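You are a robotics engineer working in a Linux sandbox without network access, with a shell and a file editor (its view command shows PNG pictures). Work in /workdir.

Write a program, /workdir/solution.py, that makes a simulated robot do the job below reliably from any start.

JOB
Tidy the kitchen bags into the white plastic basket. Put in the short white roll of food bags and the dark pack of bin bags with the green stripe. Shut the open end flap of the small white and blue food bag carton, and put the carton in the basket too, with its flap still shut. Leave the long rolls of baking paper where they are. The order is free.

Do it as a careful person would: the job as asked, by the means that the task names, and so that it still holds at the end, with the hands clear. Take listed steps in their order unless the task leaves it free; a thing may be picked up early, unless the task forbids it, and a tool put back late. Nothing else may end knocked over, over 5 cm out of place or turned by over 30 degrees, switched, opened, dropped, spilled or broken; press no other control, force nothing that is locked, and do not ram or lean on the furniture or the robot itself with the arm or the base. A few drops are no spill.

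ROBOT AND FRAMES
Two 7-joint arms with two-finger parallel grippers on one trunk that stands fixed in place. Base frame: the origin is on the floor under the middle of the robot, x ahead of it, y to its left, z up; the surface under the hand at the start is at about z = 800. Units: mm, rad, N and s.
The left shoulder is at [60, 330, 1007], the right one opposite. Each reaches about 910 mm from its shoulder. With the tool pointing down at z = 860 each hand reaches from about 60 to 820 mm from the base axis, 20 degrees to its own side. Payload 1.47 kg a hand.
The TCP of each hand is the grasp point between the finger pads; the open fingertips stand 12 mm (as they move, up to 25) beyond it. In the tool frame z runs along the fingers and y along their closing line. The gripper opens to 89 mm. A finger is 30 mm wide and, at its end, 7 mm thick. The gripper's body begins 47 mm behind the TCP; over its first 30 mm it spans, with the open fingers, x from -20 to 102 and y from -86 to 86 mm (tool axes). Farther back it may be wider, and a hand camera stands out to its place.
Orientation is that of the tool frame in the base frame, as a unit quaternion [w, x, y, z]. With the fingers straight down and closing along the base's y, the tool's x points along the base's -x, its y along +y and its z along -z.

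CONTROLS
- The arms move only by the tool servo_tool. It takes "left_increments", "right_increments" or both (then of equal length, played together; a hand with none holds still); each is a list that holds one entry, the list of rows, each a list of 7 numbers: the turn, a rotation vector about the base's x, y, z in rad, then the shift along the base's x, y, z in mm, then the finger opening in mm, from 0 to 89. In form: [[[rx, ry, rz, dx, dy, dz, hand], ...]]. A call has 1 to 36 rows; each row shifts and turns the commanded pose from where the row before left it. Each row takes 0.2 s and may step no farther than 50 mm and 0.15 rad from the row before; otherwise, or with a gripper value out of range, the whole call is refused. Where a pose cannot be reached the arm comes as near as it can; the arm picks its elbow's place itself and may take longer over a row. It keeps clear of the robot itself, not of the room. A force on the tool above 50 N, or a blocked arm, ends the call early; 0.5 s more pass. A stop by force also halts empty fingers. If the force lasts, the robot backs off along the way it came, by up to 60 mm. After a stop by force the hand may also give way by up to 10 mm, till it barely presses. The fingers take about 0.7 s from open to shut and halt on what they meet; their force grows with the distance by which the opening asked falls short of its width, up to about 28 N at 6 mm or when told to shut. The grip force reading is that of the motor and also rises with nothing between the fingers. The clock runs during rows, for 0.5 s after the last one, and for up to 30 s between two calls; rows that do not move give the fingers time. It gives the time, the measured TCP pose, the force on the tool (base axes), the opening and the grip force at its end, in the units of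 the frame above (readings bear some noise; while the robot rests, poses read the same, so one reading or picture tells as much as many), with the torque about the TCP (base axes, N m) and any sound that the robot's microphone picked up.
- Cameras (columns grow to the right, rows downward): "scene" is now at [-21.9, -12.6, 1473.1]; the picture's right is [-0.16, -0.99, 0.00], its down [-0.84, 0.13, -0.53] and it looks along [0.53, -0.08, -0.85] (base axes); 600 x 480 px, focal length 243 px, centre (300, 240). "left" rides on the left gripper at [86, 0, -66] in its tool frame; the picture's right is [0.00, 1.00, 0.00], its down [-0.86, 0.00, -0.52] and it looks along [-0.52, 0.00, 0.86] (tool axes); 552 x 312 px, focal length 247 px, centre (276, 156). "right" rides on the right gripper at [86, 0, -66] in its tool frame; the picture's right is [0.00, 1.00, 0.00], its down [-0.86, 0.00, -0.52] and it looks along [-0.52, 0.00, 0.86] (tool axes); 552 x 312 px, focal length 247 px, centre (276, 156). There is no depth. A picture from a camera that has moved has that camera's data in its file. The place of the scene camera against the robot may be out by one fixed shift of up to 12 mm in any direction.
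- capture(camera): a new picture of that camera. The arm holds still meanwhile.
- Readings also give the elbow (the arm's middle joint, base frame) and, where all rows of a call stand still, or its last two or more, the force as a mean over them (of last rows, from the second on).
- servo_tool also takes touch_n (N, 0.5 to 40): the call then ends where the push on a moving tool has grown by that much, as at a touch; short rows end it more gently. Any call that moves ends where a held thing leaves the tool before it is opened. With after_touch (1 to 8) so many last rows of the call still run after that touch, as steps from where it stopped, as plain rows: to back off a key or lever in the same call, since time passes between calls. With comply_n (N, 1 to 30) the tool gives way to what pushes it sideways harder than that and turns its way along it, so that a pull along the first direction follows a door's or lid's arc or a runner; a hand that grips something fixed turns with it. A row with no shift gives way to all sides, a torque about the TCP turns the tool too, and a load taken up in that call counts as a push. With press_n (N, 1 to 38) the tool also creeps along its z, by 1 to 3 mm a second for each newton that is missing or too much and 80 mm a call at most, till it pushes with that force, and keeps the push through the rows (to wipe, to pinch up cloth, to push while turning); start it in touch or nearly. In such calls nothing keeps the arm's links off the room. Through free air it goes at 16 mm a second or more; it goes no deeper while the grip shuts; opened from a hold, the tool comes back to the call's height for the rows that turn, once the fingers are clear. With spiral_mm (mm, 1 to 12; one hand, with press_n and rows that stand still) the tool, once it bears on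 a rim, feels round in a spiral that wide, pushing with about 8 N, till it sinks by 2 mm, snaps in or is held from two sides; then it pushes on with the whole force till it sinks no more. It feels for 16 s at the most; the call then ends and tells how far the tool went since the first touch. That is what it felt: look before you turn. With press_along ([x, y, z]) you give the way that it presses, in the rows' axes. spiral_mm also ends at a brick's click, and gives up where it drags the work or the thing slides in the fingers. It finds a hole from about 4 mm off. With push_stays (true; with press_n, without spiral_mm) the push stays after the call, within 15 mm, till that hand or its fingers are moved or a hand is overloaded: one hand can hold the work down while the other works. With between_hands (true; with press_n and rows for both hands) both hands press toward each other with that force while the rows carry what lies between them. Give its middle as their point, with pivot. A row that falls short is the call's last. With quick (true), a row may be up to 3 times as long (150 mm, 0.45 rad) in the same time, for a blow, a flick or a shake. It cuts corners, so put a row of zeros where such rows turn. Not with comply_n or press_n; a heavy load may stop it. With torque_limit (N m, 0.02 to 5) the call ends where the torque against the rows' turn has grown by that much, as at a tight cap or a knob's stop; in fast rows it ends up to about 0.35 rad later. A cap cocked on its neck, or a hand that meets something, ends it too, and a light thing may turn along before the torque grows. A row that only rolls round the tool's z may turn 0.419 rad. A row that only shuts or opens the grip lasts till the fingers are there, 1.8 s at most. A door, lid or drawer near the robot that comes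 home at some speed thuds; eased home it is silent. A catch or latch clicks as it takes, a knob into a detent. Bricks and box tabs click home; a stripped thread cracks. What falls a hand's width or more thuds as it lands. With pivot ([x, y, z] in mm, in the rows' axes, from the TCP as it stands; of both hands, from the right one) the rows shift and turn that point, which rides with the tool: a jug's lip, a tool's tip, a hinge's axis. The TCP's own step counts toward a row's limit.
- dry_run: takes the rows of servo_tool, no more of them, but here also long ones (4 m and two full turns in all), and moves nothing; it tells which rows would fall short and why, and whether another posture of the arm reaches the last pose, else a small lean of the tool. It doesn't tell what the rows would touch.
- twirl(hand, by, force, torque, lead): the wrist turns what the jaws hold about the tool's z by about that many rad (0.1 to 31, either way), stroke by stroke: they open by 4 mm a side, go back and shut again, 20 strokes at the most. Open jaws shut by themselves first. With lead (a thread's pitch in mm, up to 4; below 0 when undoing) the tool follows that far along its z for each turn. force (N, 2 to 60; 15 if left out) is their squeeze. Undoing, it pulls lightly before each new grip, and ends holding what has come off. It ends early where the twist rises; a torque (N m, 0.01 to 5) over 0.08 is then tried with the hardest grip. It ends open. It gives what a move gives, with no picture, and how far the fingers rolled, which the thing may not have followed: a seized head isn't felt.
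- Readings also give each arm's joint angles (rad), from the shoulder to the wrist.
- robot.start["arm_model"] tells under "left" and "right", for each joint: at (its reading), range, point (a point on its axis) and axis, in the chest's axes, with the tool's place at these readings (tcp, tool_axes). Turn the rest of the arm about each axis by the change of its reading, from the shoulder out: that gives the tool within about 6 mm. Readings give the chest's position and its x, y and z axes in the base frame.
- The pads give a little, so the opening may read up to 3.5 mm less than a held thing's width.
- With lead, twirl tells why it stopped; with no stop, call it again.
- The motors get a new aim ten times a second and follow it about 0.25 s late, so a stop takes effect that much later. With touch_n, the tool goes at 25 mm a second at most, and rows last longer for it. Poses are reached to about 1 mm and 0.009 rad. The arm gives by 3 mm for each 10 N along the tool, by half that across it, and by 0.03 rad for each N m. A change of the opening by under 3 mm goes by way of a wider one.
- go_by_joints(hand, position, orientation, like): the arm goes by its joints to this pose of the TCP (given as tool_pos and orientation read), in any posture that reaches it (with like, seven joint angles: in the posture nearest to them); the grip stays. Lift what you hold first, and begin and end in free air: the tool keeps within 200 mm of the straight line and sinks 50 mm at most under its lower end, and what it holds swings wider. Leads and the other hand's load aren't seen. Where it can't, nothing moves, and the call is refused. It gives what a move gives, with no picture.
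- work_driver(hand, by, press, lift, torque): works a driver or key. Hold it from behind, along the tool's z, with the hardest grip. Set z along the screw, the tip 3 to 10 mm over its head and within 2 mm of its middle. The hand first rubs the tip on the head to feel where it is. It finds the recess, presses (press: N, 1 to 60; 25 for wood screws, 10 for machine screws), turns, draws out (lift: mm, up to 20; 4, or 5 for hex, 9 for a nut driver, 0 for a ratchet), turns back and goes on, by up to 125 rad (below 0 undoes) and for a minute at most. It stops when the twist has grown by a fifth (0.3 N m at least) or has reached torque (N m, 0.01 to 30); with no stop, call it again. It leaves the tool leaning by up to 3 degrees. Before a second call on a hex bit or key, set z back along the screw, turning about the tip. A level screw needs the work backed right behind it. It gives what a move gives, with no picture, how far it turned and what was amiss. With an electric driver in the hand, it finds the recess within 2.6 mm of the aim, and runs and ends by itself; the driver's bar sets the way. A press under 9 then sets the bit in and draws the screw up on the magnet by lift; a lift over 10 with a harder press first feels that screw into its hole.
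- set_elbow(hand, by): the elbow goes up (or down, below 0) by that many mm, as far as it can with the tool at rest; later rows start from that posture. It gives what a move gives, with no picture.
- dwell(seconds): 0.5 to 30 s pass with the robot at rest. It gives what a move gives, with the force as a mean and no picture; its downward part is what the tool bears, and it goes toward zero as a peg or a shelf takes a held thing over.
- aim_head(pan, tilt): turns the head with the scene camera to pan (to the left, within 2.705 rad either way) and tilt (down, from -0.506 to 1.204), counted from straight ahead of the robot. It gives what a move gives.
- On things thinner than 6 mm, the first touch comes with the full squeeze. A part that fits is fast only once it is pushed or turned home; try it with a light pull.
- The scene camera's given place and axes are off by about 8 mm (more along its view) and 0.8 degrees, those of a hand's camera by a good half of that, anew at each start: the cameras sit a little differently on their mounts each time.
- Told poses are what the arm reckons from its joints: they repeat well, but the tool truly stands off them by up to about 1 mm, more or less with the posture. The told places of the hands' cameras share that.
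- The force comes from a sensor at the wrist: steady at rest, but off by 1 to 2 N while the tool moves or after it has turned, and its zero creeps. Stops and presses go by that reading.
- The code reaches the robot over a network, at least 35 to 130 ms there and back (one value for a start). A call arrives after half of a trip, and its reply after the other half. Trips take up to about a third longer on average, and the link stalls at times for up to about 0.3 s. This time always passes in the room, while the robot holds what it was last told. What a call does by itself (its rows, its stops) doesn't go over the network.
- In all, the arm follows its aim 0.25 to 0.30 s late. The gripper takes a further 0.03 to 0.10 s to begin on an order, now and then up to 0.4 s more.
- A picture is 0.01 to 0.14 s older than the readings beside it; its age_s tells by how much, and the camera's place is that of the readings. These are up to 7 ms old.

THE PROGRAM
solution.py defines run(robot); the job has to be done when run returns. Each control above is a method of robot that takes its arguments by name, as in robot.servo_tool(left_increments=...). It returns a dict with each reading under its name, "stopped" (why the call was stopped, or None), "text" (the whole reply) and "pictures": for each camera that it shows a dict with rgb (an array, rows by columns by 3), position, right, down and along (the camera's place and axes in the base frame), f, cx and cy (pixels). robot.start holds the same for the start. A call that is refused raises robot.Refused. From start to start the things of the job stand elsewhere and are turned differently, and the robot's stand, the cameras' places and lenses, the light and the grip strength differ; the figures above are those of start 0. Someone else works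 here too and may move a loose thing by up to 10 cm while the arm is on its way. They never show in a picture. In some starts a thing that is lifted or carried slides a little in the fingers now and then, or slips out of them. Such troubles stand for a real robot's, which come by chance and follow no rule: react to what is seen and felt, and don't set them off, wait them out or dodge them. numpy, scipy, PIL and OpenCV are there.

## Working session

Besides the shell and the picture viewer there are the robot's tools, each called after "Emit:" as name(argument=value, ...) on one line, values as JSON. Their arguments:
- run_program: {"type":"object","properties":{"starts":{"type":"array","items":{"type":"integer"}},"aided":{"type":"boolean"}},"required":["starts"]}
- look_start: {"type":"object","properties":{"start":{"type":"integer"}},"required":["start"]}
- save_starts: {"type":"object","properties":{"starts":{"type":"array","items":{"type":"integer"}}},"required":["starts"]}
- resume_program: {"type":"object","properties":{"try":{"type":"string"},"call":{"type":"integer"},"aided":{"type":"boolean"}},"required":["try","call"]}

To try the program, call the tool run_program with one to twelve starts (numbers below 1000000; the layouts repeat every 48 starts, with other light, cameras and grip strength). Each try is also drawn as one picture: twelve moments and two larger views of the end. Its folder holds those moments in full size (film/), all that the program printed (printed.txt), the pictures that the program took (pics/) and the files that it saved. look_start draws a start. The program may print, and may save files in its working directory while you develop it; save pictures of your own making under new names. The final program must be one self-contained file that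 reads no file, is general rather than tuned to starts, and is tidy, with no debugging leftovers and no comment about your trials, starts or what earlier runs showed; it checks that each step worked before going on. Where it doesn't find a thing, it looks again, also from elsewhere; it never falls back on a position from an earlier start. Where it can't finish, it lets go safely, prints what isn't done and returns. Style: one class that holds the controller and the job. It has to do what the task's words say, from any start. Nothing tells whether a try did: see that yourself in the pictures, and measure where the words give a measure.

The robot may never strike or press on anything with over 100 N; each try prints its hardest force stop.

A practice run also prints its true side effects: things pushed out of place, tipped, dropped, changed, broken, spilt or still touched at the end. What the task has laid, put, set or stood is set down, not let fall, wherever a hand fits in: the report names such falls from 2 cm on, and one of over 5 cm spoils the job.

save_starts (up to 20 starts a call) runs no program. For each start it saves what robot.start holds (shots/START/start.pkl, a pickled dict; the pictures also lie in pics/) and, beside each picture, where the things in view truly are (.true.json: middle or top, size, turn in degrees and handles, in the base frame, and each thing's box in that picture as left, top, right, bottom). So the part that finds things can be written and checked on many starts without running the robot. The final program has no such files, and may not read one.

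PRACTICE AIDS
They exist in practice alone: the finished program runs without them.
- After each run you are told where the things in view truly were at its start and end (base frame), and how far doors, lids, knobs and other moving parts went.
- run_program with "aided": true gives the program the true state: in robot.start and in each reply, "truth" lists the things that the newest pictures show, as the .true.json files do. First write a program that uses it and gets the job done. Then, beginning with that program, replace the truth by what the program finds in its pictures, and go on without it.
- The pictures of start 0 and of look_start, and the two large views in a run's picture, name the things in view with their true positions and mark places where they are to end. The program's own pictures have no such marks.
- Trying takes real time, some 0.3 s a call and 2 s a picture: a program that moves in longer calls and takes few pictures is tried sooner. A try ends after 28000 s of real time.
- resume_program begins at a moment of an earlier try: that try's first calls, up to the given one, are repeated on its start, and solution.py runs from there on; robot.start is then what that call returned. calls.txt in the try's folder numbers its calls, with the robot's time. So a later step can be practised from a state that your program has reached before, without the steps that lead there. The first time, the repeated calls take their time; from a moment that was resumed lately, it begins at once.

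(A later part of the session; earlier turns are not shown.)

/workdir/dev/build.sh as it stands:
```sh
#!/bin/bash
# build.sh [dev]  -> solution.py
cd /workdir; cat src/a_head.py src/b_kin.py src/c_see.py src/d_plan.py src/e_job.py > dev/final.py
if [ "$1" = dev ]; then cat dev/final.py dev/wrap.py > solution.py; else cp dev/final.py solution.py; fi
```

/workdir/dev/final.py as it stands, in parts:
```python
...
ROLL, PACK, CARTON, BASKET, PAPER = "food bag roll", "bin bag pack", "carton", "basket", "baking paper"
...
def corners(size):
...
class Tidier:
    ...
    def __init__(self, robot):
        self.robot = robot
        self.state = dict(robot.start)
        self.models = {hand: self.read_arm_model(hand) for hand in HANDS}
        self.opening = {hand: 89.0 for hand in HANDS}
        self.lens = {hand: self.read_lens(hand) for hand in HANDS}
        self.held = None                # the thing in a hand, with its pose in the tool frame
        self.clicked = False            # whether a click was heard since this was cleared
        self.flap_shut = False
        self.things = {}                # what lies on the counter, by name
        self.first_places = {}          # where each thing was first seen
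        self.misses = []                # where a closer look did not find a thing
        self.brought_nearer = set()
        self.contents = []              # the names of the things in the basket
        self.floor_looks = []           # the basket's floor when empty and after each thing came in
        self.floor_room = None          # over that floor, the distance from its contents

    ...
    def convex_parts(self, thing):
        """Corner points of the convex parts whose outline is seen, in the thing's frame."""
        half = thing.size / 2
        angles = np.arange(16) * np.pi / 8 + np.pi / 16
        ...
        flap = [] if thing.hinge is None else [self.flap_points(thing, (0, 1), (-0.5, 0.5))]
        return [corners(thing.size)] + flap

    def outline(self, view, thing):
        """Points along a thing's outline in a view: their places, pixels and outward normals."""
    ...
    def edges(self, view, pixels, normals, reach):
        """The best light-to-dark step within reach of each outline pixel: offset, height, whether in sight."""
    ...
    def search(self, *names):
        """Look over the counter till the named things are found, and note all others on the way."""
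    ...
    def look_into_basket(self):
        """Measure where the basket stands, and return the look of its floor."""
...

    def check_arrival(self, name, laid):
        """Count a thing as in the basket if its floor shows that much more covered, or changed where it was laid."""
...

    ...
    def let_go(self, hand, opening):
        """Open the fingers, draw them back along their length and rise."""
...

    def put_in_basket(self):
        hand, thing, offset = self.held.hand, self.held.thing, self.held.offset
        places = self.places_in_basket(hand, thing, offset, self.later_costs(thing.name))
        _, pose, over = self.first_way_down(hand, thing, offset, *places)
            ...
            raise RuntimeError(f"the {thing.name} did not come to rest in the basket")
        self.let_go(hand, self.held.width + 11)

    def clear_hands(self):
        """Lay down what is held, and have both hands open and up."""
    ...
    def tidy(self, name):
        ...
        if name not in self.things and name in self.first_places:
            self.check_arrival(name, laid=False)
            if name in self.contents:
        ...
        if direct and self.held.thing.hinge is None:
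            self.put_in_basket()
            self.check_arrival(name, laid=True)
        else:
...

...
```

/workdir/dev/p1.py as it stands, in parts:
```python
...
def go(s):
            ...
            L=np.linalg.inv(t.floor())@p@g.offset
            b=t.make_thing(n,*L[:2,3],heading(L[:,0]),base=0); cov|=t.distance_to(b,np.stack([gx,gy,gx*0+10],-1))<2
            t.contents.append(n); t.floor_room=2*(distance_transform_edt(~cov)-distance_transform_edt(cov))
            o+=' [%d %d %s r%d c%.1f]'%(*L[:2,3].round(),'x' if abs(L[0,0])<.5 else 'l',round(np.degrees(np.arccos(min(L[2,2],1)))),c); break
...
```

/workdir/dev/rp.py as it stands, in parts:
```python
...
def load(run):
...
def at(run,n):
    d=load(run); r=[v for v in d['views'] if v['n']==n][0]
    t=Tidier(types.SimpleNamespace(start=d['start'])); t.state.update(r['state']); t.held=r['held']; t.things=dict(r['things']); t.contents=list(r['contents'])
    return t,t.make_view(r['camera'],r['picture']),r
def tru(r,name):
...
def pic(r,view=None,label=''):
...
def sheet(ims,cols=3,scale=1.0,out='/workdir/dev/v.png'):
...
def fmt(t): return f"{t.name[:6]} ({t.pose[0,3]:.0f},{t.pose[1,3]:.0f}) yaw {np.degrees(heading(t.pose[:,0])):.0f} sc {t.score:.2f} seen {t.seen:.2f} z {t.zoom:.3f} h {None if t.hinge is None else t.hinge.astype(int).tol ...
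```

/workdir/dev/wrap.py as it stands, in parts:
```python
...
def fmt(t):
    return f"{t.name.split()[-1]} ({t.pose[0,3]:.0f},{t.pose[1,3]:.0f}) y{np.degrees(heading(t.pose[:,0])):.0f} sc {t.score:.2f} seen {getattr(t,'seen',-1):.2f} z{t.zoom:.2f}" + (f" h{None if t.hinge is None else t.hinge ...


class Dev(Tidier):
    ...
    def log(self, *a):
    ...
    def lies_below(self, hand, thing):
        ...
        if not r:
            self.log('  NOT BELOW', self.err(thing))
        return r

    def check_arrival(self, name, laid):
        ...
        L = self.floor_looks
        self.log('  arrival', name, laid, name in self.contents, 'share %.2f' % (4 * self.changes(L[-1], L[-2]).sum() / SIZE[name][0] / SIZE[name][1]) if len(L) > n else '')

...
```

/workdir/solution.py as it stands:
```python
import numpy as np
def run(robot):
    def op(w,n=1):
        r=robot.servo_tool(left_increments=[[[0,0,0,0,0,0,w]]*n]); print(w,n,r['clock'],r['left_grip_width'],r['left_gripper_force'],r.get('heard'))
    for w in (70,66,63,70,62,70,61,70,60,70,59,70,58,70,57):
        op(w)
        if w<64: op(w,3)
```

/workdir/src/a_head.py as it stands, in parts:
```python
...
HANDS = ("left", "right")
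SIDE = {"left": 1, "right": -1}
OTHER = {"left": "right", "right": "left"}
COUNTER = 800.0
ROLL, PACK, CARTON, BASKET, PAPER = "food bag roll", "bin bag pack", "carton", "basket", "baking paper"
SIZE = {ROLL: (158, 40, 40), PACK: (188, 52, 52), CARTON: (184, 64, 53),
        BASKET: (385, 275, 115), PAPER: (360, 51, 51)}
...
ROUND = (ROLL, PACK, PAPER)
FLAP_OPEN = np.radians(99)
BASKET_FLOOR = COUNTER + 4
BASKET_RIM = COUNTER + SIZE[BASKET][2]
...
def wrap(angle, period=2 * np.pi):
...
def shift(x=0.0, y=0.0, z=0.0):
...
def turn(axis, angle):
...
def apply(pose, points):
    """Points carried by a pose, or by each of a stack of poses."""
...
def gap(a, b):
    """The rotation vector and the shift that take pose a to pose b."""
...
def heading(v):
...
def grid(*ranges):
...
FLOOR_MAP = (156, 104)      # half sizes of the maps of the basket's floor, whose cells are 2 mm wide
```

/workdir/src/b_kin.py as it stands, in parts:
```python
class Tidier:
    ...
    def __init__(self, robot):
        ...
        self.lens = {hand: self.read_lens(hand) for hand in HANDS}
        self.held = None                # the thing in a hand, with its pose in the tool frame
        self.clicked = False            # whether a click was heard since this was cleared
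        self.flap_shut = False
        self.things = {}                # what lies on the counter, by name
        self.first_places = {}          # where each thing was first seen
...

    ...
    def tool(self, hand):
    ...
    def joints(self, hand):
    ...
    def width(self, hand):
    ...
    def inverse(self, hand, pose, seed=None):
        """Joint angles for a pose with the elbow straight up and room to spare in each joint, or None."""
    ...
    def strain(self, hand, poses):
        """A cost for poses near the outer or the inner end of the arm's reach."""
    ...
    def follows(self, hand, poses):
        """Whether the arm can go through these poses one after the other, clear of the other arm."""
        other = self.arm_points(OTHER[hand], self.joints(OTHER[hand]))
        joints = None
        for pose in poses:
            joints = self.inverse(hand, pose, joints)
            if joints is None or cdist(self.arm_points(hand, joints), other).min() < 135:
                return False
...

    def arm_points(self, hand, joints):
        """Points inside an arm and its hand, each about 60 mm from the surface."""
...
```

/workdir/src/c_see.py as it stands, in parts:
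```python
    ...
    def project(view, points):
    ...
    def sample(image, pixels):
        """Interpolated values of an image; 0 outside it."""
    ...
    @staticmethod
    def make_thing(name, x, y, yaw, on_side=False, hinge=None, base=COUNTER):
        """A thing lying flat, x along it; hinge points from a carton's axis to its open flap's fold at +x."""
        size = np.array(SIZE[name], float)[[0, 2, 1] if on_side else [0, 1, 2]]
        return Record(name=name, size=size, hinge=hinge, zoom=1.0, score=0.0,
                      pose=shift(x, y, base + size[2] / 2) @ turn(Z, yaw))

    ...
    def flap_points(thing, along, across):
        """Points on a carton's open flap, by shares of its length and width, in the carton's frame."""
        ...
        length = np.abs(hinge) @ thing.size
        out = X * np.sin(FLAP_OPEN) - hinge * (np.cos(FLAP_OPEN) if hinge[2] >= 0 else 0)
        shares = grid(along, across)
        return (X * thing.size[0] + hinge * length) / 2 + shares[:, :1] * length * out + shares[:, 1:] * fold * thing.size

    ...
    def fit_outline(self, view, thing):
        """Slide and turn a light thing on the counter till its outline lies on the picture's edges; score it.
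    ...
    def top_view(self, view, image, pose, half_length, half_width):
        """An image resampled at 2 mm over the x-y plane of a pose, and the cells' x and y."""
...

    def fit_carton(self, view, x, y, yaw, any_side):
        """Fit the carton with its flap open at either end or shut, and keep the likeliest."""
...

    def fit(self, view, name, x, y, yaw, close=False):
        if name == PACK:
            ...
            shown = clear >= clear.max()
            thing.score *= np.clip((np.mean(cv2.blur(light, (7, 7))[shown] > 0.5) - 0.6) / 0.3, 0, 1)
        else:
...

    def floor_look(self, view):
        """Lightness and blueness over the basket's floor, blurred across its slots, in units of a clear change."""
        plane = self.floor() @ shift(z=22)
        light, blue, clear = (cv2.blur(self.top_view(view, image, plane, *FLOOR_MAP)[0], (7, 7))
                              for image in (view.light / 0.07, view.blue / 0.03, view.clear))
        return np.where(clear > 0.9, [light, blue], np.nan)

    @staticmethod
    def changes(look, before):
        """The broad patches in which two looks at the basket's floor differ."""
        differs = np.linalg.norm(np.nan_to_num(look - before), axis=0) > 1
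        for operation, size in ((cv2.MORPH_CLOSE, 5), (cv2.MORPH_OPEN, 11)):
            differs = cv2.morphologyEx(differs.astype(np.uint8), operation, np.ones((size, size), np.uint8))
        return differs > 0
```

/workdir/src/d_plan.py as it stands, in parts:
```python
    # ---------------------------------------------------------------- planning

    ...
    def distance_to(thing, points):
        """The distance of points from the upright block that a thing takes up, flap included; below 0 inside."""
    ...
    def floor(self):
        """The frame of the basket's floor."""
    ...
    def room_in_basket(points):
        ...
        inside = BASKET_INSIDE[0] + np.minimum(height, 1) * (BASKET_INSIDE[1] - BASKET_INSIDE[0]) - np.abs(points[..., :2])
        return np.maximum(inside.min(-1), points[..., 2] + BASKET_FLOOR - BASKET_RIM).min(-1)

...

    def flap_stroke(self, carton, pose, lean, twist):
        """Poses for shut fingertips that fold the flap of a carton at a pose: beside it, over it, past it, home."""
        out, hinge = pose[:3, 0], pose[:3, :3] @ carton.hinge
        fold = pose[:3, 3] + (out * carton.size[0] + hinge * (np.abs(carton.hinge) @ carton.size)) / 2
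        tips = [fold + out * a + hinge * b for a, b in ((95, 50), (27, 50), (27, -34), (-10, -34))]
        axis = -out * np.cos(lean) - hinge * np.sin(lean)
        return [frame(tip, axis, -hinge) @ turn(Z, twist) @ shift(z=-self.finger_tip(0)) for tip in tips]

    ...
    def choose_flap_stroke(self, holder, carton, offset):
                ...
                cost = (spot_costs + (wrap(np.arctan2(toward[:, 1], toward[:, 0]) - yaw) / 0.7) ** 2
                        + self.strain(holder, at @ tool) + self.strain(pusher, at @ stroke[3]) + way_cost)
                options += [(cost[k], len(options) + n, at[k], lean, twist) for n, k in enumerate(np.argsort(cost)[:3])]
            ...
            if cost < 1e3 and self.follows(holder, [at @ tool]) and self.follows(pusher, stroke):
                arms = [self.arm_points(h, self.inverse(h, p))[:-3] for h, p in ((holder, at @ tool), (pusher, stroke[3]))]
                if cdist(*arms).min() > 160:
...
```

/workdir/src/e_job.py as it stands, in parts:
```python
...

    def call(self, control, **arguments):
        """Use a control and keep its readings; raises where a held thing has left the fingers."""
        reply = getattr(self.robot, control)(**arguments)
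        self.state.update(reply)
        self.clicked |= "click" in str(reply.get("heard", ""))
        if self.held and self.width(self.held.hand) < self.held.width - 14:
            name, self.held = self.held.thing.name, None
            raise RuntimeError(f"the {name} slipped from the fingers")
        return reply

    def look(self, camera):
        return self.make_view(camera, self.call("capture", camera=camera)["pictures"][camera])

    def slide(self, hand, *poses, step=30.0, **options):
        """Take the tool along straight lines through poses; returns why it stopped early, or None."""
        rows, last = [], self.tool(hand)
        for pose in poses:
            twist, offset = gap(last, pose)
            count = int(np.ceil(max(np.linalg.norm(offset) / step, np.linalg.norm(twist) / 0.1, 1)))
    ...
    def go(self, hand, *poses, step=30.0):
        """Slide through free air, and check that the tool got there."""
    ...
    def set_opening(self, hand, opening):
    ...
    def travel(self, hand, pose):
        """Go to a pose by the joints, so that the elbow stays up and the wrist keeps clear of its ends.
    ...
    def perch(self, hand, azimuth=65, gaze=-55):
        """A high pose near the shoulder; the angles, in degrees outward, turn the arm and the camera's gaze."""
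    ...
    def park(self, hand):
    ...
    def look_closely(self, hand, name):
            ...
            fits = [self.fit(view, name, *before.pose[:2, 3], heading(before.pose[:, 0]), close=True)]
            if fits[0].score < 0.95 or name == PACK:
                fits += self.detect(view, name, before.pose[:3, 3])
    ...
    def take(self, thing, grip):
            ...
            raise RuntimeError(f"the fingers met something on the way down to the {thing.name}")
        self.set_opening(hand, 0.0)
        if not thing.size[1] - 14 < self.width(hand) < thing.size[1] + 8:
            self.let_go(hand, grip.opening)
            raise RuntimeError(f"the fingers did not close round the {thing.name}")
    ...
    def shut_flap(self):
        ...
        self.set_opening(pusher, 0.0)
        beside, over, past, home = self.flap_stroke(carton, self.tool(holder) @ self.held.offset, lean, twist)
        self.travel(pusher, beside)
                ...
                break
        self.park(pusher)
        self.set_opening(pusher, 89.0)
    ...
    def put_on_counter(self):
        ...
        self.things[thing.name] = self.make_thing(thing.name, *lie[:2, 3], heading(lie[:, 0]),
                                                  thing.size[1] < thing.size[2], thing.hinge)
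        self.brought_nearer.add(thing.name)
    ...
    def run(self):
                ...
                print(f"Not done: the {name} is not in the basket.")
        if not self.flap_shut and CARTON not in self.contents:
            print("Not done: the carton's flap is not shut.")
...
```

View /workdir/dev/v.png

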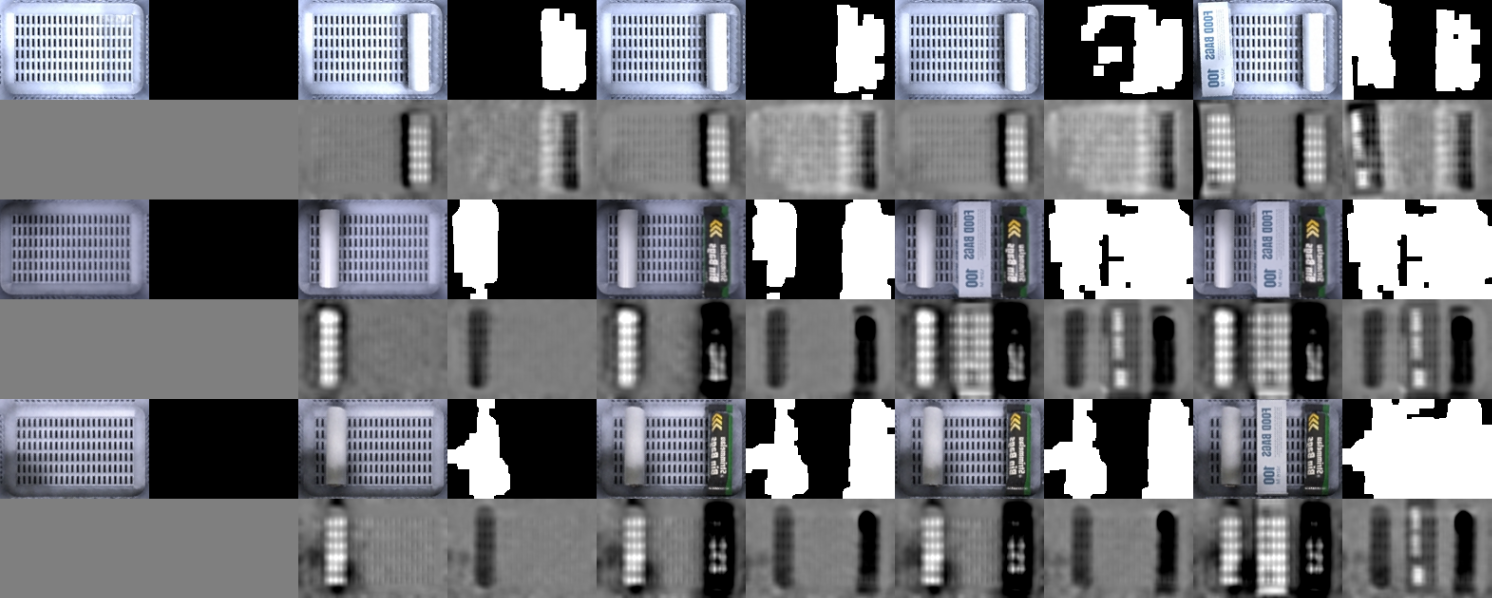

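```bash
cd /workdir; sed -n '38,41p;57,60p' runs/015_start12/calls.log | cut -c1-135; sed -n '/tidy carton/,$p' runs/015_start12/log.txt | cut -c1-130;  cd dev; cat > x.py <<'EOF'
from rp import *
ims=[]
for run,ns in (('015_start0',(112,114)),('015_start12',None),('015_start40',None)):
    d=load(run)
    if ns is None: ns=[v['n'] for v in d['views'] if v['camera']!='scene' and v['n']>(106 if '12' in run else 68) and tru(v,CARTON) is not None and np.linalg.norm(tru(v,CARTON)[0]-v['picture']['position'])<330][:2]
    for n in ns:
        t,v,r=at(run,n); ims.append(pic(r,None,run[4:]))
sheet(ims,3,.8)
EOF
python x.py
```

```text
38 75.0 capture right    
39 78.0 servo_tool  {'touch_n': 6} right pos [327.8, 331.9, 834.7] w 88.4 gf 0.0 F [-0.2, -0.2, 0.0] T [0.04, -0.04, 0.0] q [1.2, 0.87,
40 79.8 servo_tool   right pos [327.7, 331.4, 834.6] w 49.6 gf 28.1 F [0.1, 0.4, 0.3] T [-0.08, -0.09, 0.02] q [1.2, 0.87, -0.01, 1.19,
41 82.2 servo_tool   right pos [328.3, 331.4, 985.2] w 0.0 gf 21.5 F [-0.1, 0.3, 0.0] T [-0.04, -0.01, -0.02] q [1.19, 0.66, 0.02, 1.14
57 105.2 capture right    
58 108.3 servo_tool  {'touch_n': 6} right pos [342.8, 334.7, 835.3] w 88.8 gf 0.0 F [-0.2, -0.2, 0.2] T [0.02, -0.02, 0.0] q [1.16, 0.9
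59 110.2 servo_tool   right pos [342.6, 334.5, 835.5] w 53.6 gf 28.0 F [-0.2, -0.1, 0.0] T [0.05, 0.02, -0.03] q [1.16, 0.91, 0.03, 1.1
60 112.3 servo_tool   right pos [343.7, 334.0, 985.7] w 0.0 gf 21.7 F [-0.2, 0.4, -0.5] T [-0.03, -0.03, -0.01] q [1.14, 0.71, 0.06, 1.
[ 64  117]  tidy carton
[ 64  117]   pick_up carton
[ 64  117]      grip None cpu 0.1
[ 64  117]    draw_nearer carton
[ 70  128]       close left carton (859,113) y-104 sc 0.99 seen 1.00 z1.02 h[0, 0, 1]  | err [3.0, 4.0] dyaw -0.2
[ 70  128]       grip None cpu 0.1
[ 72  133]     stopped servo_tool stopped in row 7 (left hand): TOUCH; the c [[0.3, 0.6, 0.9], [0.1, 0.7, 0.6]]
[ 75  141]      grip left cost 0.5 kind (0, 0) roll 0 open 89 direct False cpu 0.2
[ 77  144]      close left carton (652,98) y-104 sc 0.74 seen 1.00 z1.02 h[0, 0, 1]  | err [-7.0, -11.0] dyaw -0.3
[ 79  146]    take  
[ 82  153]   put_on_counter
[ 85  166]      set_down at [208.0, -318.0] l tilt 0 height 7.9
[ 89  171]  tidy carton
[ 89  171]   pick_up carton
[ 89  171]      grip left cost 0.5 kind (0, 0) roll 0 open 89 direct False cpu 0.2
[ 91  172]      close left carton (506,49) y-0 sc 1.00 seen 1.00 z0.99 h[0, 0, 1]  | err [-3.0, -5.0] dyaw -0.3
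[ 93  174]    take  
[ 95  179]     heard crack
[ 96  181]   put_on_counter
[ 98  186]  SETBACK the carton slipped from the fingers
[ 98  186]  tidy carton
[105  199]     close right basket (598,-317) y158 sc 0.99 seen 0.78 z1.00  | err [-1.0, -1.0] dyaw 0.4
[105  199]     arrival carton False False 
[110  204]     found carton (560,54) y-180 sc 0.83 seen 1.00 z0.98 hNone  | err [36.0, -1.0] dyaw 0.2
[110  204]   pick_up carton
[110  204]      grip right cost 0.6 kind (0, 15) roll 0 open 89 direct True cpu 1.1
[114  214]      close right carton (526,54) y0 sc 0.81 seen 1.00 z0.94 h[0, 0, 1]  | err [2.0, -1.0] dyaw 0.4
[114  214]      grip right cost 0.6 kind (0, 15) roll 0 open 89 direct True cpu 1.5
[116  222]      close right carton (531,56) y1 sc 0.85 seen 1.00 z1.06 hNone SIDE  | err [7.0, 1.0] dyaw 0.7
[116  222]      grip right cost 0.1 kind (0, 15) roll 0 open 89.0 direct True cpu 1.5
[118  225]      close right carton (532,57) y1 sc 0.85 seen 1.00 z1.06 hNone SIDE  | err [8.0, 2.0] dyaw 0.6
[120  227]    take  
[123  234]   put_in_basket
[127  247]      set_down at [-104.0, -0.0] x tilt 15 height 1.6
[133  254]     close right basket (598,-318) y158 sc 0.99 seen 0.77 z1.00  | err [-1.0, -2.0] dyaw 0.5
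[133  254]     arrival carton True True share 1.26
[135  258]  END cpu 31
```

View /workdir/dev/v.png

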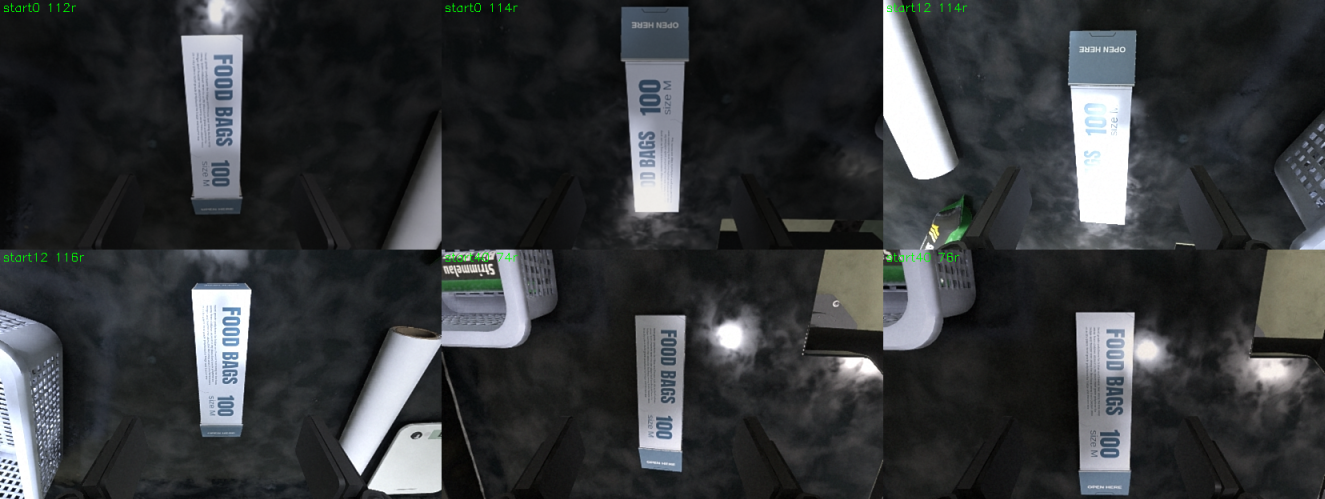

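```bash
cd /workdir; cat > dev/ed.py <<'EOF'
def sub(path, old, new, count=1):
    path='/workdir/'+path
    s=open(path).read()
    assert s.count(old)>=1, (path, old[:60])
    open(path,'w').write(s.replace(old,new,count))
def between(path, a, b, new):
    path='/workdir/'+path
    s=open(path).read()
    i=s.index(a); j=s.index(b,i) if b else len(s)
    open(path,'w').write(s[:i]+new+s[j:])
A,B,C,D,E,W='src/a_head.py','src/b_kin.py','src/c_see.py','src/d_plan.py','src/e_job.py','dev/wrap.py'
EOF
cd dev; python - <<'EOF'
from ed import *
sub(A,"FLAP_OPEN = np.radians(99)\n","FLAP_OPEN = 99                                               # degrees, as the flap rests untouched\n")
sub(B,"""        self.clicked = False            # whether a click was heard since this was cleared
        self.flap_shut = False
""","""        self.flap = "open"              # "pushed" after a stroke, "shut" once its tab was heard to click
""")
sub(B,"""        self.held = None ""","""        self.parked = {hand: self.arm_points(hand, self.inverse(hand, self.perch(hand))) for hand in HANDS}
        self.held = None """)
sub(B,'''one after the other, clear of the other arm."""
        other = self.arm_points(OTHER[hand], self.joints(OTHER[hand]))
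''','''one after the other, clear of the other arm when parked."""
''')
sub(B,"cdist(self.arm_points(hand, joints), other).min() < 135","cdist(self.arm_points(hand, joints), self.parked[OTHER[hand]]).min() < 135")

sub(C,"def make_thing(name, x, y, yaw, on_side=False, hinge=None, base=COUNTER):","def make_thing(name, x, y, yaw, on_side=False, hinge=None, flap=FLAP_OPEN):")
sub(C,"""        return Record(name=name, size=size, hinge=hinge, zoom=1.0, score=0.0,
                      pose=shift(x, y, base + size[2] / 2) @ turn(Z, yaw))""","""        return Record(name=name, size=size, hinge=hinge, flap=flap, zoom=1.0, score=0.0,
                      pose=shift(x, y, COUNTER + size[2] / 2) @ turn(Z, yaw))""")
sub(C,"        out = X * np.sin(FLAP_OPEN) - hinge * (np.cos(FLAP_OPEN) if hinge[2] >= 0 else 0)\n","        out = X * np.sin(np.radians(thing.flap)) - hinge * np.cos(np.radians(thing.flap))\n")
between(C,"    def fit_carton(","    def fit(self",'''    def fit_carton(self, view, x, y, yaw, close):
        """Fit the carton for each way that it and its flap may lie, and keep the likeliest."""
        kinds = [(False, Z, FLAP_OPEN, 0.0), (False, Z, 65, 0.02)]
        if close:
            kinds += [(False, Z, 40, 0.04), (False, Z, 130, 0.04), (False, Z, 160, 0.05), (False, -Z, 80, 0.06)]
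            kinds += [(True, hinge, flap, 0.06) for hinge in (Y, -Y) for flap in (65, FLAP_OPEN)]
        if self.flap != "open":
            unlikely = 0.06 if self.flap == "pushed" else -0.12
            kinds += [(False, None, 0, unlikely)] + close * [(True, None, 0, unlikely + 0.04)]
        fits = []
        for (*kind, unlikely), flip in product(kinds, (0, np.pi)):
            carton = self.make_thing(CARTON, x, y, yaw + flip, *kind)
            carton.pose = carton.pose @ shift(-12 * (carton.hinge is not None))
            self.fit_outline(view, carton)
            top = grid(np.linspace(-0.47, 0.47, 30), np.linspace(-0.4, 0.4, 9), (0.5,)) * carton.size
            pixels = self.project(view, apply(carton.pose, top))
            blue, light, shown = (self.sample(image, pixels) for image in (view.blue, view.light, view.clear))
            shown = shown >= shown.max()
            white = np.median(blue[shown])
            printed = np.clip((np.percentile(blue[shown], 93) - white) / 0.04, 0, 1)
            carton.score *= (0.6 + 0.4 * printed) * np.clip(np.percentile(light[shown], 15) / 0.5, 0, 1)
            inked = (blue > white + 0.05) & shown
            carton.score -= sum(0.3 * max(inked[end * top[:, 0] > 60].mean() - 0.4, 0) for end in (-1, 1))
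            if carton.hinge is Z:
                # The flap is blue, and the large print lies on the left as one looks toward the flap.
                flap = self.flap_points(carton, (0.2, 0.4, 0.6, 0.8), (-0.3, 0, 0.3))
                pixels = self.project(view, apply(carton.pose, flap))
                carton.score -= 0.15 * np.mean((self.sample(view.blue, pixels) < white + 0.03) * self.sample(view.clear, pixels))
                carton.score += 0.04 * np.clip(10 * np.mean(inked * np.sign(top[:, 1])), -1, 1)
            carton.doubt = unlikely
            fits.append(carton)
        return max(fits, key=lambda carton: carton.score * min(carton.seen + 0.5, 1) - carton.doubt)

''')
sub(C,"""                carton.score += 0.04 * np.clip(10 * np.mean(inked * np.sign(top[:, 1])), -1, 1)
            carton.doubt = unlikely
            fits.append(carton)
        return max(fits, key=lambda carton: carton.score * min(carton.seen + 0.5, 1) - carton.doubt)
""","""                unlikely -= 0.04 * np.clip(20 * np.mean(inked * np.sign(top[:, 1])), -1, 1)
            fits.append((carton.score - unlikely, len(fits), carton))
        return max(fits)[2]
""")
sub(C,"[shown] > 0.5) - 0.6) / 0.3, 0, 1)","[shown] > 0.5) - 0.6 + 0.15 * (PACK in self.contents)) / 0.3, 0, 1)")
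between(C,"    def floor_look(",None,'''    def floor_look(self, view):
        """The lightness over the basket's floor, blurred across its slots."""
        plane = self.floor() @ shift(z=22)
        light, clear = (cv2.blur(self.top_view(view, image, plane, *FLOOR_MAP)[0], (6, 10)) for image in (view.light, view.clear))
        return np.where(clear > 0.9, light, np.nan)

    @staticmethod
    def changes(look, before):
        """The broad patches where a light thing has covered the dark slots, or a dark thing the light floor."""
        change = np.nan_to_num(look - before)
        patches = np.zeros(change.shape, bool)
        for differs, gaps, breadth in ((change > 0.045, 5, 11), (change < -0.2, 13, 15)):
            differs = np.pad(differs, 16).astype(np.uint8)
            for operation, size in ((cv2.MORPH_CLOSE, gaps), (cv2.MORPH_OPEN, breadth)):
                differs = cv2.morphologyEx(differs, operation, cv2.getStructuringElement(cv2.MORPH_ELLIPSE, (size, size)))
            patches |= differs[16:-16, 16:-16] > 0
        return patches

''')
sub(D,"""        return np.maximum(inside.min(-1), points[..., 2] + BASKET_FLOOR - BASKET_RIM).min(-1)""",
"""        inside = np.minimum(inside.min(-1), 20 - np.linalg.norm(np.maximum(20 - inside, 0), axis=-1) + 99 * (inside.min(-1) > 20))
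        return np.maximum(inside, points[..., 2] + BASKET_FLOOR - BASKET_RIM).min(-1)""")
sub(D,"""        inside = np.minimum(inside.min(-1), 20 - np.linalg.norm(np.maximum(20 - inside, 0), axis=-1) + 99 * (inside.min(-1) > 20))
""","""        inside = np.minimum(inside.min(-1), (inside.sum(-1) - 14) / np.sqrt(2))     # its corners are rounded
""")
between(D,"    def flap_stroke(","        axis = -out",'''    def flap_stroke(self, carton, pose, lean, twist):
        """Poses for shut fingertips that fold the flap of a carton at a pose: from beside it, over it, down and home."""
        out, hinge = pose[:3, 0], pose[:3, :3] @ carton.hinge
        fold = pose[:3, 3] + (out * carton.size[0] + hinge * (np.abs(carton.hinge) @ carton.size)) / 2
        inset, high = (-5, 72) if carton.flap > 120 else (27, 50)
        tips = [fold + out * a + hinge * b for a, b in ((95, high), (inset, high), (inset, 28), (29, 18), (29, -34), (-10, -34))]
''')
sub(D,"self.strain(pusher, at @ stroke[3])","self.strain(pusher, at @ stroke[-1])")
sub(D,"(pusher, stroke[3]))]","(pusher, stroke[-1]))]")

between(E,"    def call(","    def look(self",'''    def call(self, control, **arguments):
        """Use a control and keep its readings; raises where a held thing has left the fingers."""
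        reply = getattr(self.robot, control)(**arguments)
        self.state.update(reply)
        if "click" in str(reply.get("heard", "")):
            self.flap = "shut"
        if self.held and not self.grips_something(self.held.hand):
            if control != "dwell":
                self.call("dwell", seconds=1.0)
            else:
                name, self.held = self.held.thing.name, None
                raise RuntimeError(f"the {name} slipped from the fingers")
        return reply

    def grips_something(self, hand):
        return self.width(hand) > 25 and self.state[hand + "_gripper_force"] > 2.0

''')
sub(E,"""        self.set_opening(hand, 0.0)
        if not thing.size[1] - 14 < self.width(hand) < thing.size[1] + 8:
""","""        # The carton dents under a hard grip: it is felt for at both its widths, and squeezed by a few mm only.
        for opening in np.subtract(SIZE[CARTON][1:], 3.5) if thing.name == CARTON else [0.0]:
            self.set_opening(hand, opening)
            if self.grips_something(hand):
                break
        if not self.grips_something(hand) or not thing.size[1] - 14 < self.width(hand) < thing.size[1] + 13:
""")
between(E,"        beside, over, past, home =","        self.park(pusher)",'''        beside, *over, past, home = self.flap_stroke(carton, self.tool(holder) @ self.held.offset, lean, twist)
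        self.travel(pusher, beside)
        self.flap = "pushed"
        for _ in range(2):
            self.go(pusher, over[0])
            if not self.slide(pusher, *over[1:], past, step=10, touch_n=4):
                self.slide(pusher, home, step=5, touch_n=3)
            self.go(pusher, shift(*gap(home, past)[1] * 2) @ self.tool(pusher), beside)
            if self.flap == "shut":
                carton.hinge = None
                break
''')
sub(E,"thing.size[1] < thing.size[2], thing.hinge)","thing.size[1] < thing.size[2], thing.hinge, thing.flap)")
sub(E,"""        if not self.flap_shut and CARTON not in self.contents:""","""        if self.flap != "shut" and CARTON not in self.contents:""")
sub(E,"""            if fits[0].score < 0.95 or name == PACK:""","""            if fits[0].score < 0.9 or name == PACK:""")
sub(W,"""tolist()}{' SIDE'""","""tolist()}{t.flap}{' SIDE'""")
sub('dev/p1.py',"b=t.make_thing(n,*L[:2,3],heading(L[:,0]),base=0);","b=t.make_thing(n,*L[:2,3],heading(L[:,0])); b.pose[2,3]-=800;")
EOF
cd ..; dev/build.sh dev; cd dev; cat > x.py <<'EOF'
from rp import *
rows=[]
for run,ns in (('015_start12',(8,26,45,64,133)),('015_start2',(20,37,55,82)),('015_start40',(8,26,44,66,111)),('015_start0',(9,28,52,70,103)),('011',(7,43,87))):
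    F=[]
    for n in ns:
        t,v,r=at(run,n); b=t.things[BASKET]; b=t.fit(v,BASKET,*b.pose[:2,3],heading(b.pose[:,0])); t.things[BASKET]=b
        f=t.floor_look(v); F.append(f)
        if len(F)==1: continue
        rgb=np.stack([t.top_view(v,r['picture']['rgb'][...,k].astype(float),t.floor()@shift(z=22),*FLOOR_MAP)[0] for k in (2,1,0)],-1).astype(np.uint8).copy()
        c=t.changes(f,F[0]); cv2.drawContours(rgb,cv2.findContours(c.astype(np.uint8),cv2.RETR_LIST,cv2.CHAIN_APPROX_NONE)[0],-1,(0,0,255),1)
        cv2.putText(rgb,'%d %d %.2f'%(c.sum()*4/100,t.changes(f,F[-2]).sum()*4/100,b.score),(2,12),0,.45,(0,120,0),2); rows.append(rgb)
sheet(rows,6,1.4)
for run,n in (('011',92),('015_start0',112),('015_start0',114),('015_start12',77),('015_start12',114),('015_start12',116),('015_start40',74),('015_start40',76)):
    t,v,r=at(run,n); c,y=tru(r,CARTON); t0=time.time(); th=t.fit(v,CARTON,c[0],c[1],y,True); print(run,n,fmt(th),th.flap,(th.pose[:2,3]-c[:2]).round(),round(np.degrees(y)),round(time.time()-t0,2))
EOF
python x.py
```

```text
011 92 carton (810,223) yaw 161 sc 0.83 seen 0.87 z 1.065 h [0, 0, 1]  99 [ 4. -3.] 161 0.24
015_start0 112 carton (489,87) yaw 1 sc 0.67 seen 1.00 z 0.909 h [0, 0, 1]  99 [-3. -4.] 1 0.24
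015_start0 114 carton (491,93) yaw 1 sc 0.83 seen 1.00 z 0.913 h [0, 0, 1]  99 [-1.  2.] 1 0.18
015_start12 77 carton (652,98) yaw -104 sc 0.74 seen 1.00 z 1.024 h [0, 0, 1]  99 [ -7. -11.] -104 0.17
015_start12 114 carton (524,53) yaw 1 sc 0.81 seen 1.00 z 0.985 h [0, 0, 1]  65 [ 0. -2.] 0 0.18
015_start12 116 carton (531,56) yaw 1 sc 0.81 seen 1.00 z 1.061 h [0, -1, 0] side 99 [7. 1.] 0 0.17
015_start40 74 carton (578,-31) yaw 90 sc 0.80 seen 1.00 z 0.956 h [0, 0, 1]  65 [ 2. -4.] 90 0.16
015_start40 76 carton (578,-33) yaw 90 sc 0.94 seen 0.86 z 0.939 h [0, 0, 1]  99 [ 2. -6.] 90 0.17
```

View /workdir/dev/v.png

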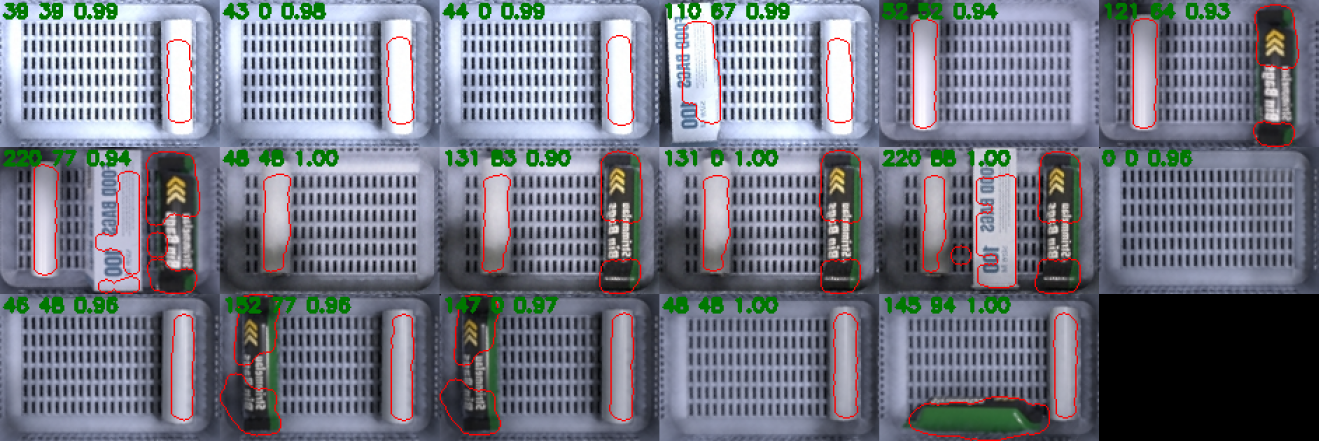

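```bash
cd /workdir/dev; python - <<'EOF'
from ed import *
between(E,"    def check_arrival(","    # ----------",'''    def check_arrival(self, name, laid=None):
        """Count a thing as in the basket if its floor looks changed where the thing was laid, or else more covered."""
        look = self.look_into_basket()
        empty, last = self.floor_looks[0], self.floor_looks[-1]
        covered = self.changes(look, empty)
        cells = self.changes(look, last).sum() if laid else covered.sum() - self.changes(last, empty).sum()
        if 4 * cells > 0.3 * SIZE[name][0] * SIZE[name][1]:
            self.contents[name] = laid
            self.floor_looks.append(look)
            rows, columns = np.indices(covered.shape)
            points = 2.0 * np.stack([columns, rows, 0 * rows], -1) - [*FLOOR_MAP, 0]
            for thing in filter(None, self.contents.values()):
                covered |= self.distance_to(thing, points) < 0
            self.floor_room = 2 * (distance_transform_edt(~covered) - distance_transform_edt(covered))

''')
sub(B,"        self.contents = []              # the names of the things in the basket\n","        self.contents = {}              # the things in the basket, each as laid on its floor if it was\n")
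sub(E,"self.check_arrival(name, laid=False)","self.check_arrival(name)")
sub(E,"""            self.put_in_basket()
            self.check_arrival(name, laid=True)""","""            self.check_arrival(name, self.put_in_basket())""")
sub(E,"""    def put_in_basket(self):
""",'''    def put_in_basket(self):
        """Set the held thing down in the basket; returns it as it lies in the frame of the floor."""
''')
sub(E,"""        self.let_go(hand, self.held.width + 11)

    def clear""","""        lie = np.linalg.inv(self.floor()) @ self.tool(hand) @ offset
        thing.pose = shift(*lie[:2, 3]) @ turn(Z, heading(lie[:, 0]))
        self.let_go(hand, self.held.width + 11)
        return thing

    def clear""")
sub(W,"def check_arrival(self, name, laid):","def check_arrival(self, name, laid=None):")
sub(W,"'  arrival', name, laid,","'  arrival', name, bool(laid),")
sub('dev/p1.py',"t.contents.append(n)","t.contents[n]=b")
sub('dev/rp.py',"t.contents=list(r['contents'])","t.contents={k:None for k in r['contents']}")
EOF
./build.sh dev; cat > x.py <<'EOF'
from rp import *
ims=[]
for run,n in (('011',92),('015_start12',77),('015_start0',75)):
    t,v,r=at(run,n); c,y=tru(r,CARTON); th=t.fit(v,CARTON,c[0],c[1],y,True); print(fmt(th)); im=pic(r); 
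    pts,px,nm=t.outline(v,th); sc=v.f/np.linalg.norm(th.pose[:3,3]-v.position); o,st,seen=t.edges(v,px,nm,max(2*sc,1))
    L=cv2.cvtColor((v.light*255).astype(np.uint8),8)
    for p,s,k in zip(px,st,seen): cv2.circle(L,tuple(int(a) for a in p),1,(0,255,0) if s>.25 else (0,200,255) if s>.12 else (0,0,255) if k else (255,0,0),-1)
    ims.append(np.hstack([im[:,160:400],L[:,160:400]]))
sheet(ims,3,1)
EOF
python x.py
```

```text
carton (810,223) yaw 161 sc 0.83 seen 0.87 z 1.065 h [0, 0, 1] 
carton (652,98) yaw -104 sc 0.74 seen 1.00 z 1.024 h [0, 0, 1] 
carton (812,223) yaw 161 sc 0.86 seen 1.00 z 1.047 h [0, 0, 1] 
```

View /workdir/dev/v.png

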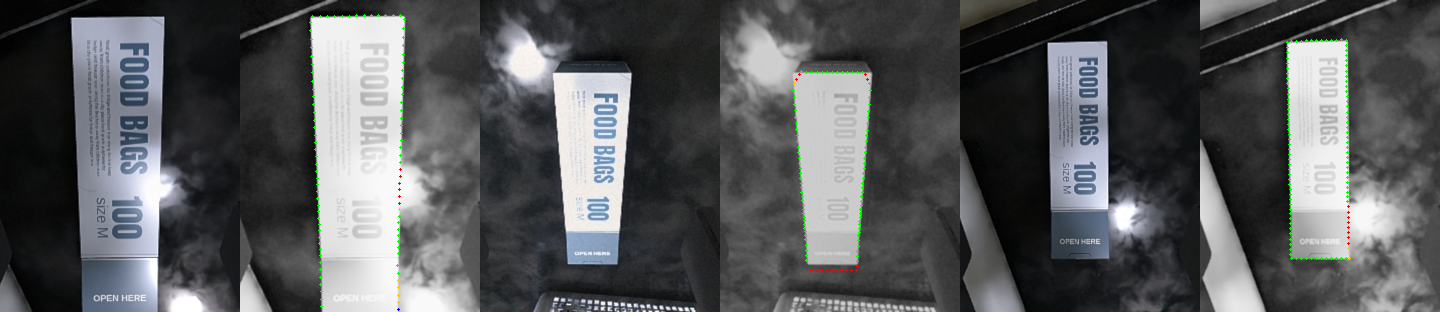

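```bash
cd /workdir/dev; python - <<'EOF'
from ed import *
sub(C,"flap=flap, zoom=1.0, score=0.0,","flap=flap, top_only=False, zoom=1.0, score=0.0,")
sub(C,"        return [corners(thing.size)] + flap\n","        return [corners(thing.size)[1::2] if thing.top_only else corners(thing.size)] + flap\n")
sub(C,'''may lie, and keep the likeliest."""''','''may lie, and keep the likeliest.

        Its blue end may look as dark as the counter, so from close by its top alone is tried too.
        """''')
sub(C,"""        for (*kind, unlikely), flip in product(kinds, (0, np.pi)):
            carton = self.make_thing(CARTON, x, y, yaw + flip, *kind)
""","""        for (*kind, unlikely), flip, top_only in product(kinds, (0, np.pi), {False, close}):
            carton = self.make_thing(CARTON, x, y, yaw + flip, *kind)
            carton.top_only = top_only
""")
EOF
./build.sh dev; cat > x.py <<'EOF'
from rp import *
for run,n in (('011',92),('015_start12',77),('015_start0',75),('015_start12',70),('015_start12',91),('015_start2',57)):
    t,v,r=at(run,n); c,y=tru(r,CARTON); t0=time.time(); th=t.fit(v,CARTON,c[0],c[1],y,True); print(run,n,fmt(th),th.flap,th.top_only,(th.pose[:2,3]-c[:2]).round(),round(np.degrees(y)),round(time.time()-t0,2))
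EOF
python x.py; cat > sum.py <<'EOF'
# short digest of tries: sum.py 017
import sys,glob,re
for d in sorted(glob.glob(f'/workdir/runs/{sys.argv[1]}*'),key=lambda d:int(d.split('start')[-1])):
    try: L=open(d+'/log.txt').read().splitlines()
    except Exception: continue
    o=[]
    for l in L:
        n=l[1:4].strip(); t=l[10:].strip()
        if t.startswith('SETBACK'): o.append(f'\n   !{n} {t[8:70]}\n  ')
        elif t.startswith('tidy'): o.append('|'+t.split()[-1][0].upper())
        elif t.startswith('heard'): o.append(f'<{t[6:]}@{n}>')
        elif t.startswith('NOT BELOW'): o.append(f'NB@{n}'+''.join(re.findall(r'\[.*?\]',t)).replace('.0','').replace(' ',''))
        elif t.startswith('set_down'): o.append('sd'+re.search(r'\] (.)',t)[1]+'%s'%t.split()[-1])
        elif t.startswith('arrival'): o.append('arr'+(t.split()[-1] if 'share' in t else 'NO'))
        elif t.startswith('draw'): o.append('draw')
        elif t.startswith('put_on'): o.append('>')
        elif t.startswith('stopped') or t.startswith('REFUSED'): o.append(f'STOP@{n}')
        elif t.startswith('close') or t.startswith('found'):
            sc=float(re.search(r'sc (\S+)',t)[1]); e=re.search(r'err \[(.*?), (.*?)\] dyaw (\S+)',t); w=t.split()[2 if t[0]=='c' else 1]
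            bad=e and ((float(e[1])**2+float(e[2])**2)**.5>(9 if t[0]=='c' else 45) or abs(float(e[3]))>4)
            if bad or sc<.8 or 'SIDE' in t or (w=='carton' and ']99' not in t): o.append(f"{t[0]}:{w}@{n}({sc}"+(f" e{float(e[1]):.0f},{float(e[2]):.0f},{float(e[3]):.0f}" if e else '')+(' '+re.search(r' h(.*?) +(\||$)',t+' ')[1].replace(' ','') if w=='carton' else '')+')')
        elif t.startswith('END'): o.append(l[:10]+t[4:])
    print(d.split('/')[-1],' '.join(o))
EOF
```

```text
011 92 carton (810,223) yaw 161 sc 0.83 seen 0.87 z 1.065 h [0, 0, 1]  99 True [ 4. -3.] 161 0.35
015_start12 77 carton (655,110) yaw -104 sc 0.98 seen 1.00 z 1.020 h [0, 0, 1]  99 True [-4.  1.] -104 0.44
015_start0 75 carton (812,223) yaw 161 sc 0.86 seen 1.00 z 1.047 h [0, 0, 1]  99 True [ 6. -3.] 161 0.31
015_start12 70 carton (859,113) yaw -104 sc 0.99 seen 1.00 z 1.019 h [0, 0, 1]  99 True [3. 4.] -104 0.33
015_start12 91 carton (506,49) yaw -0 sc 1.00 seen 1.00 z 0.988 h [0, 0, 1]  99 False [-3. -5.] 0 0.33
015_start2 57 carton (569,18) yaw -88 sc 0.99 seen 1.00 z 1.025 h [0, 0, 1]  99 True [ 0. -4.] -88 0.33
```

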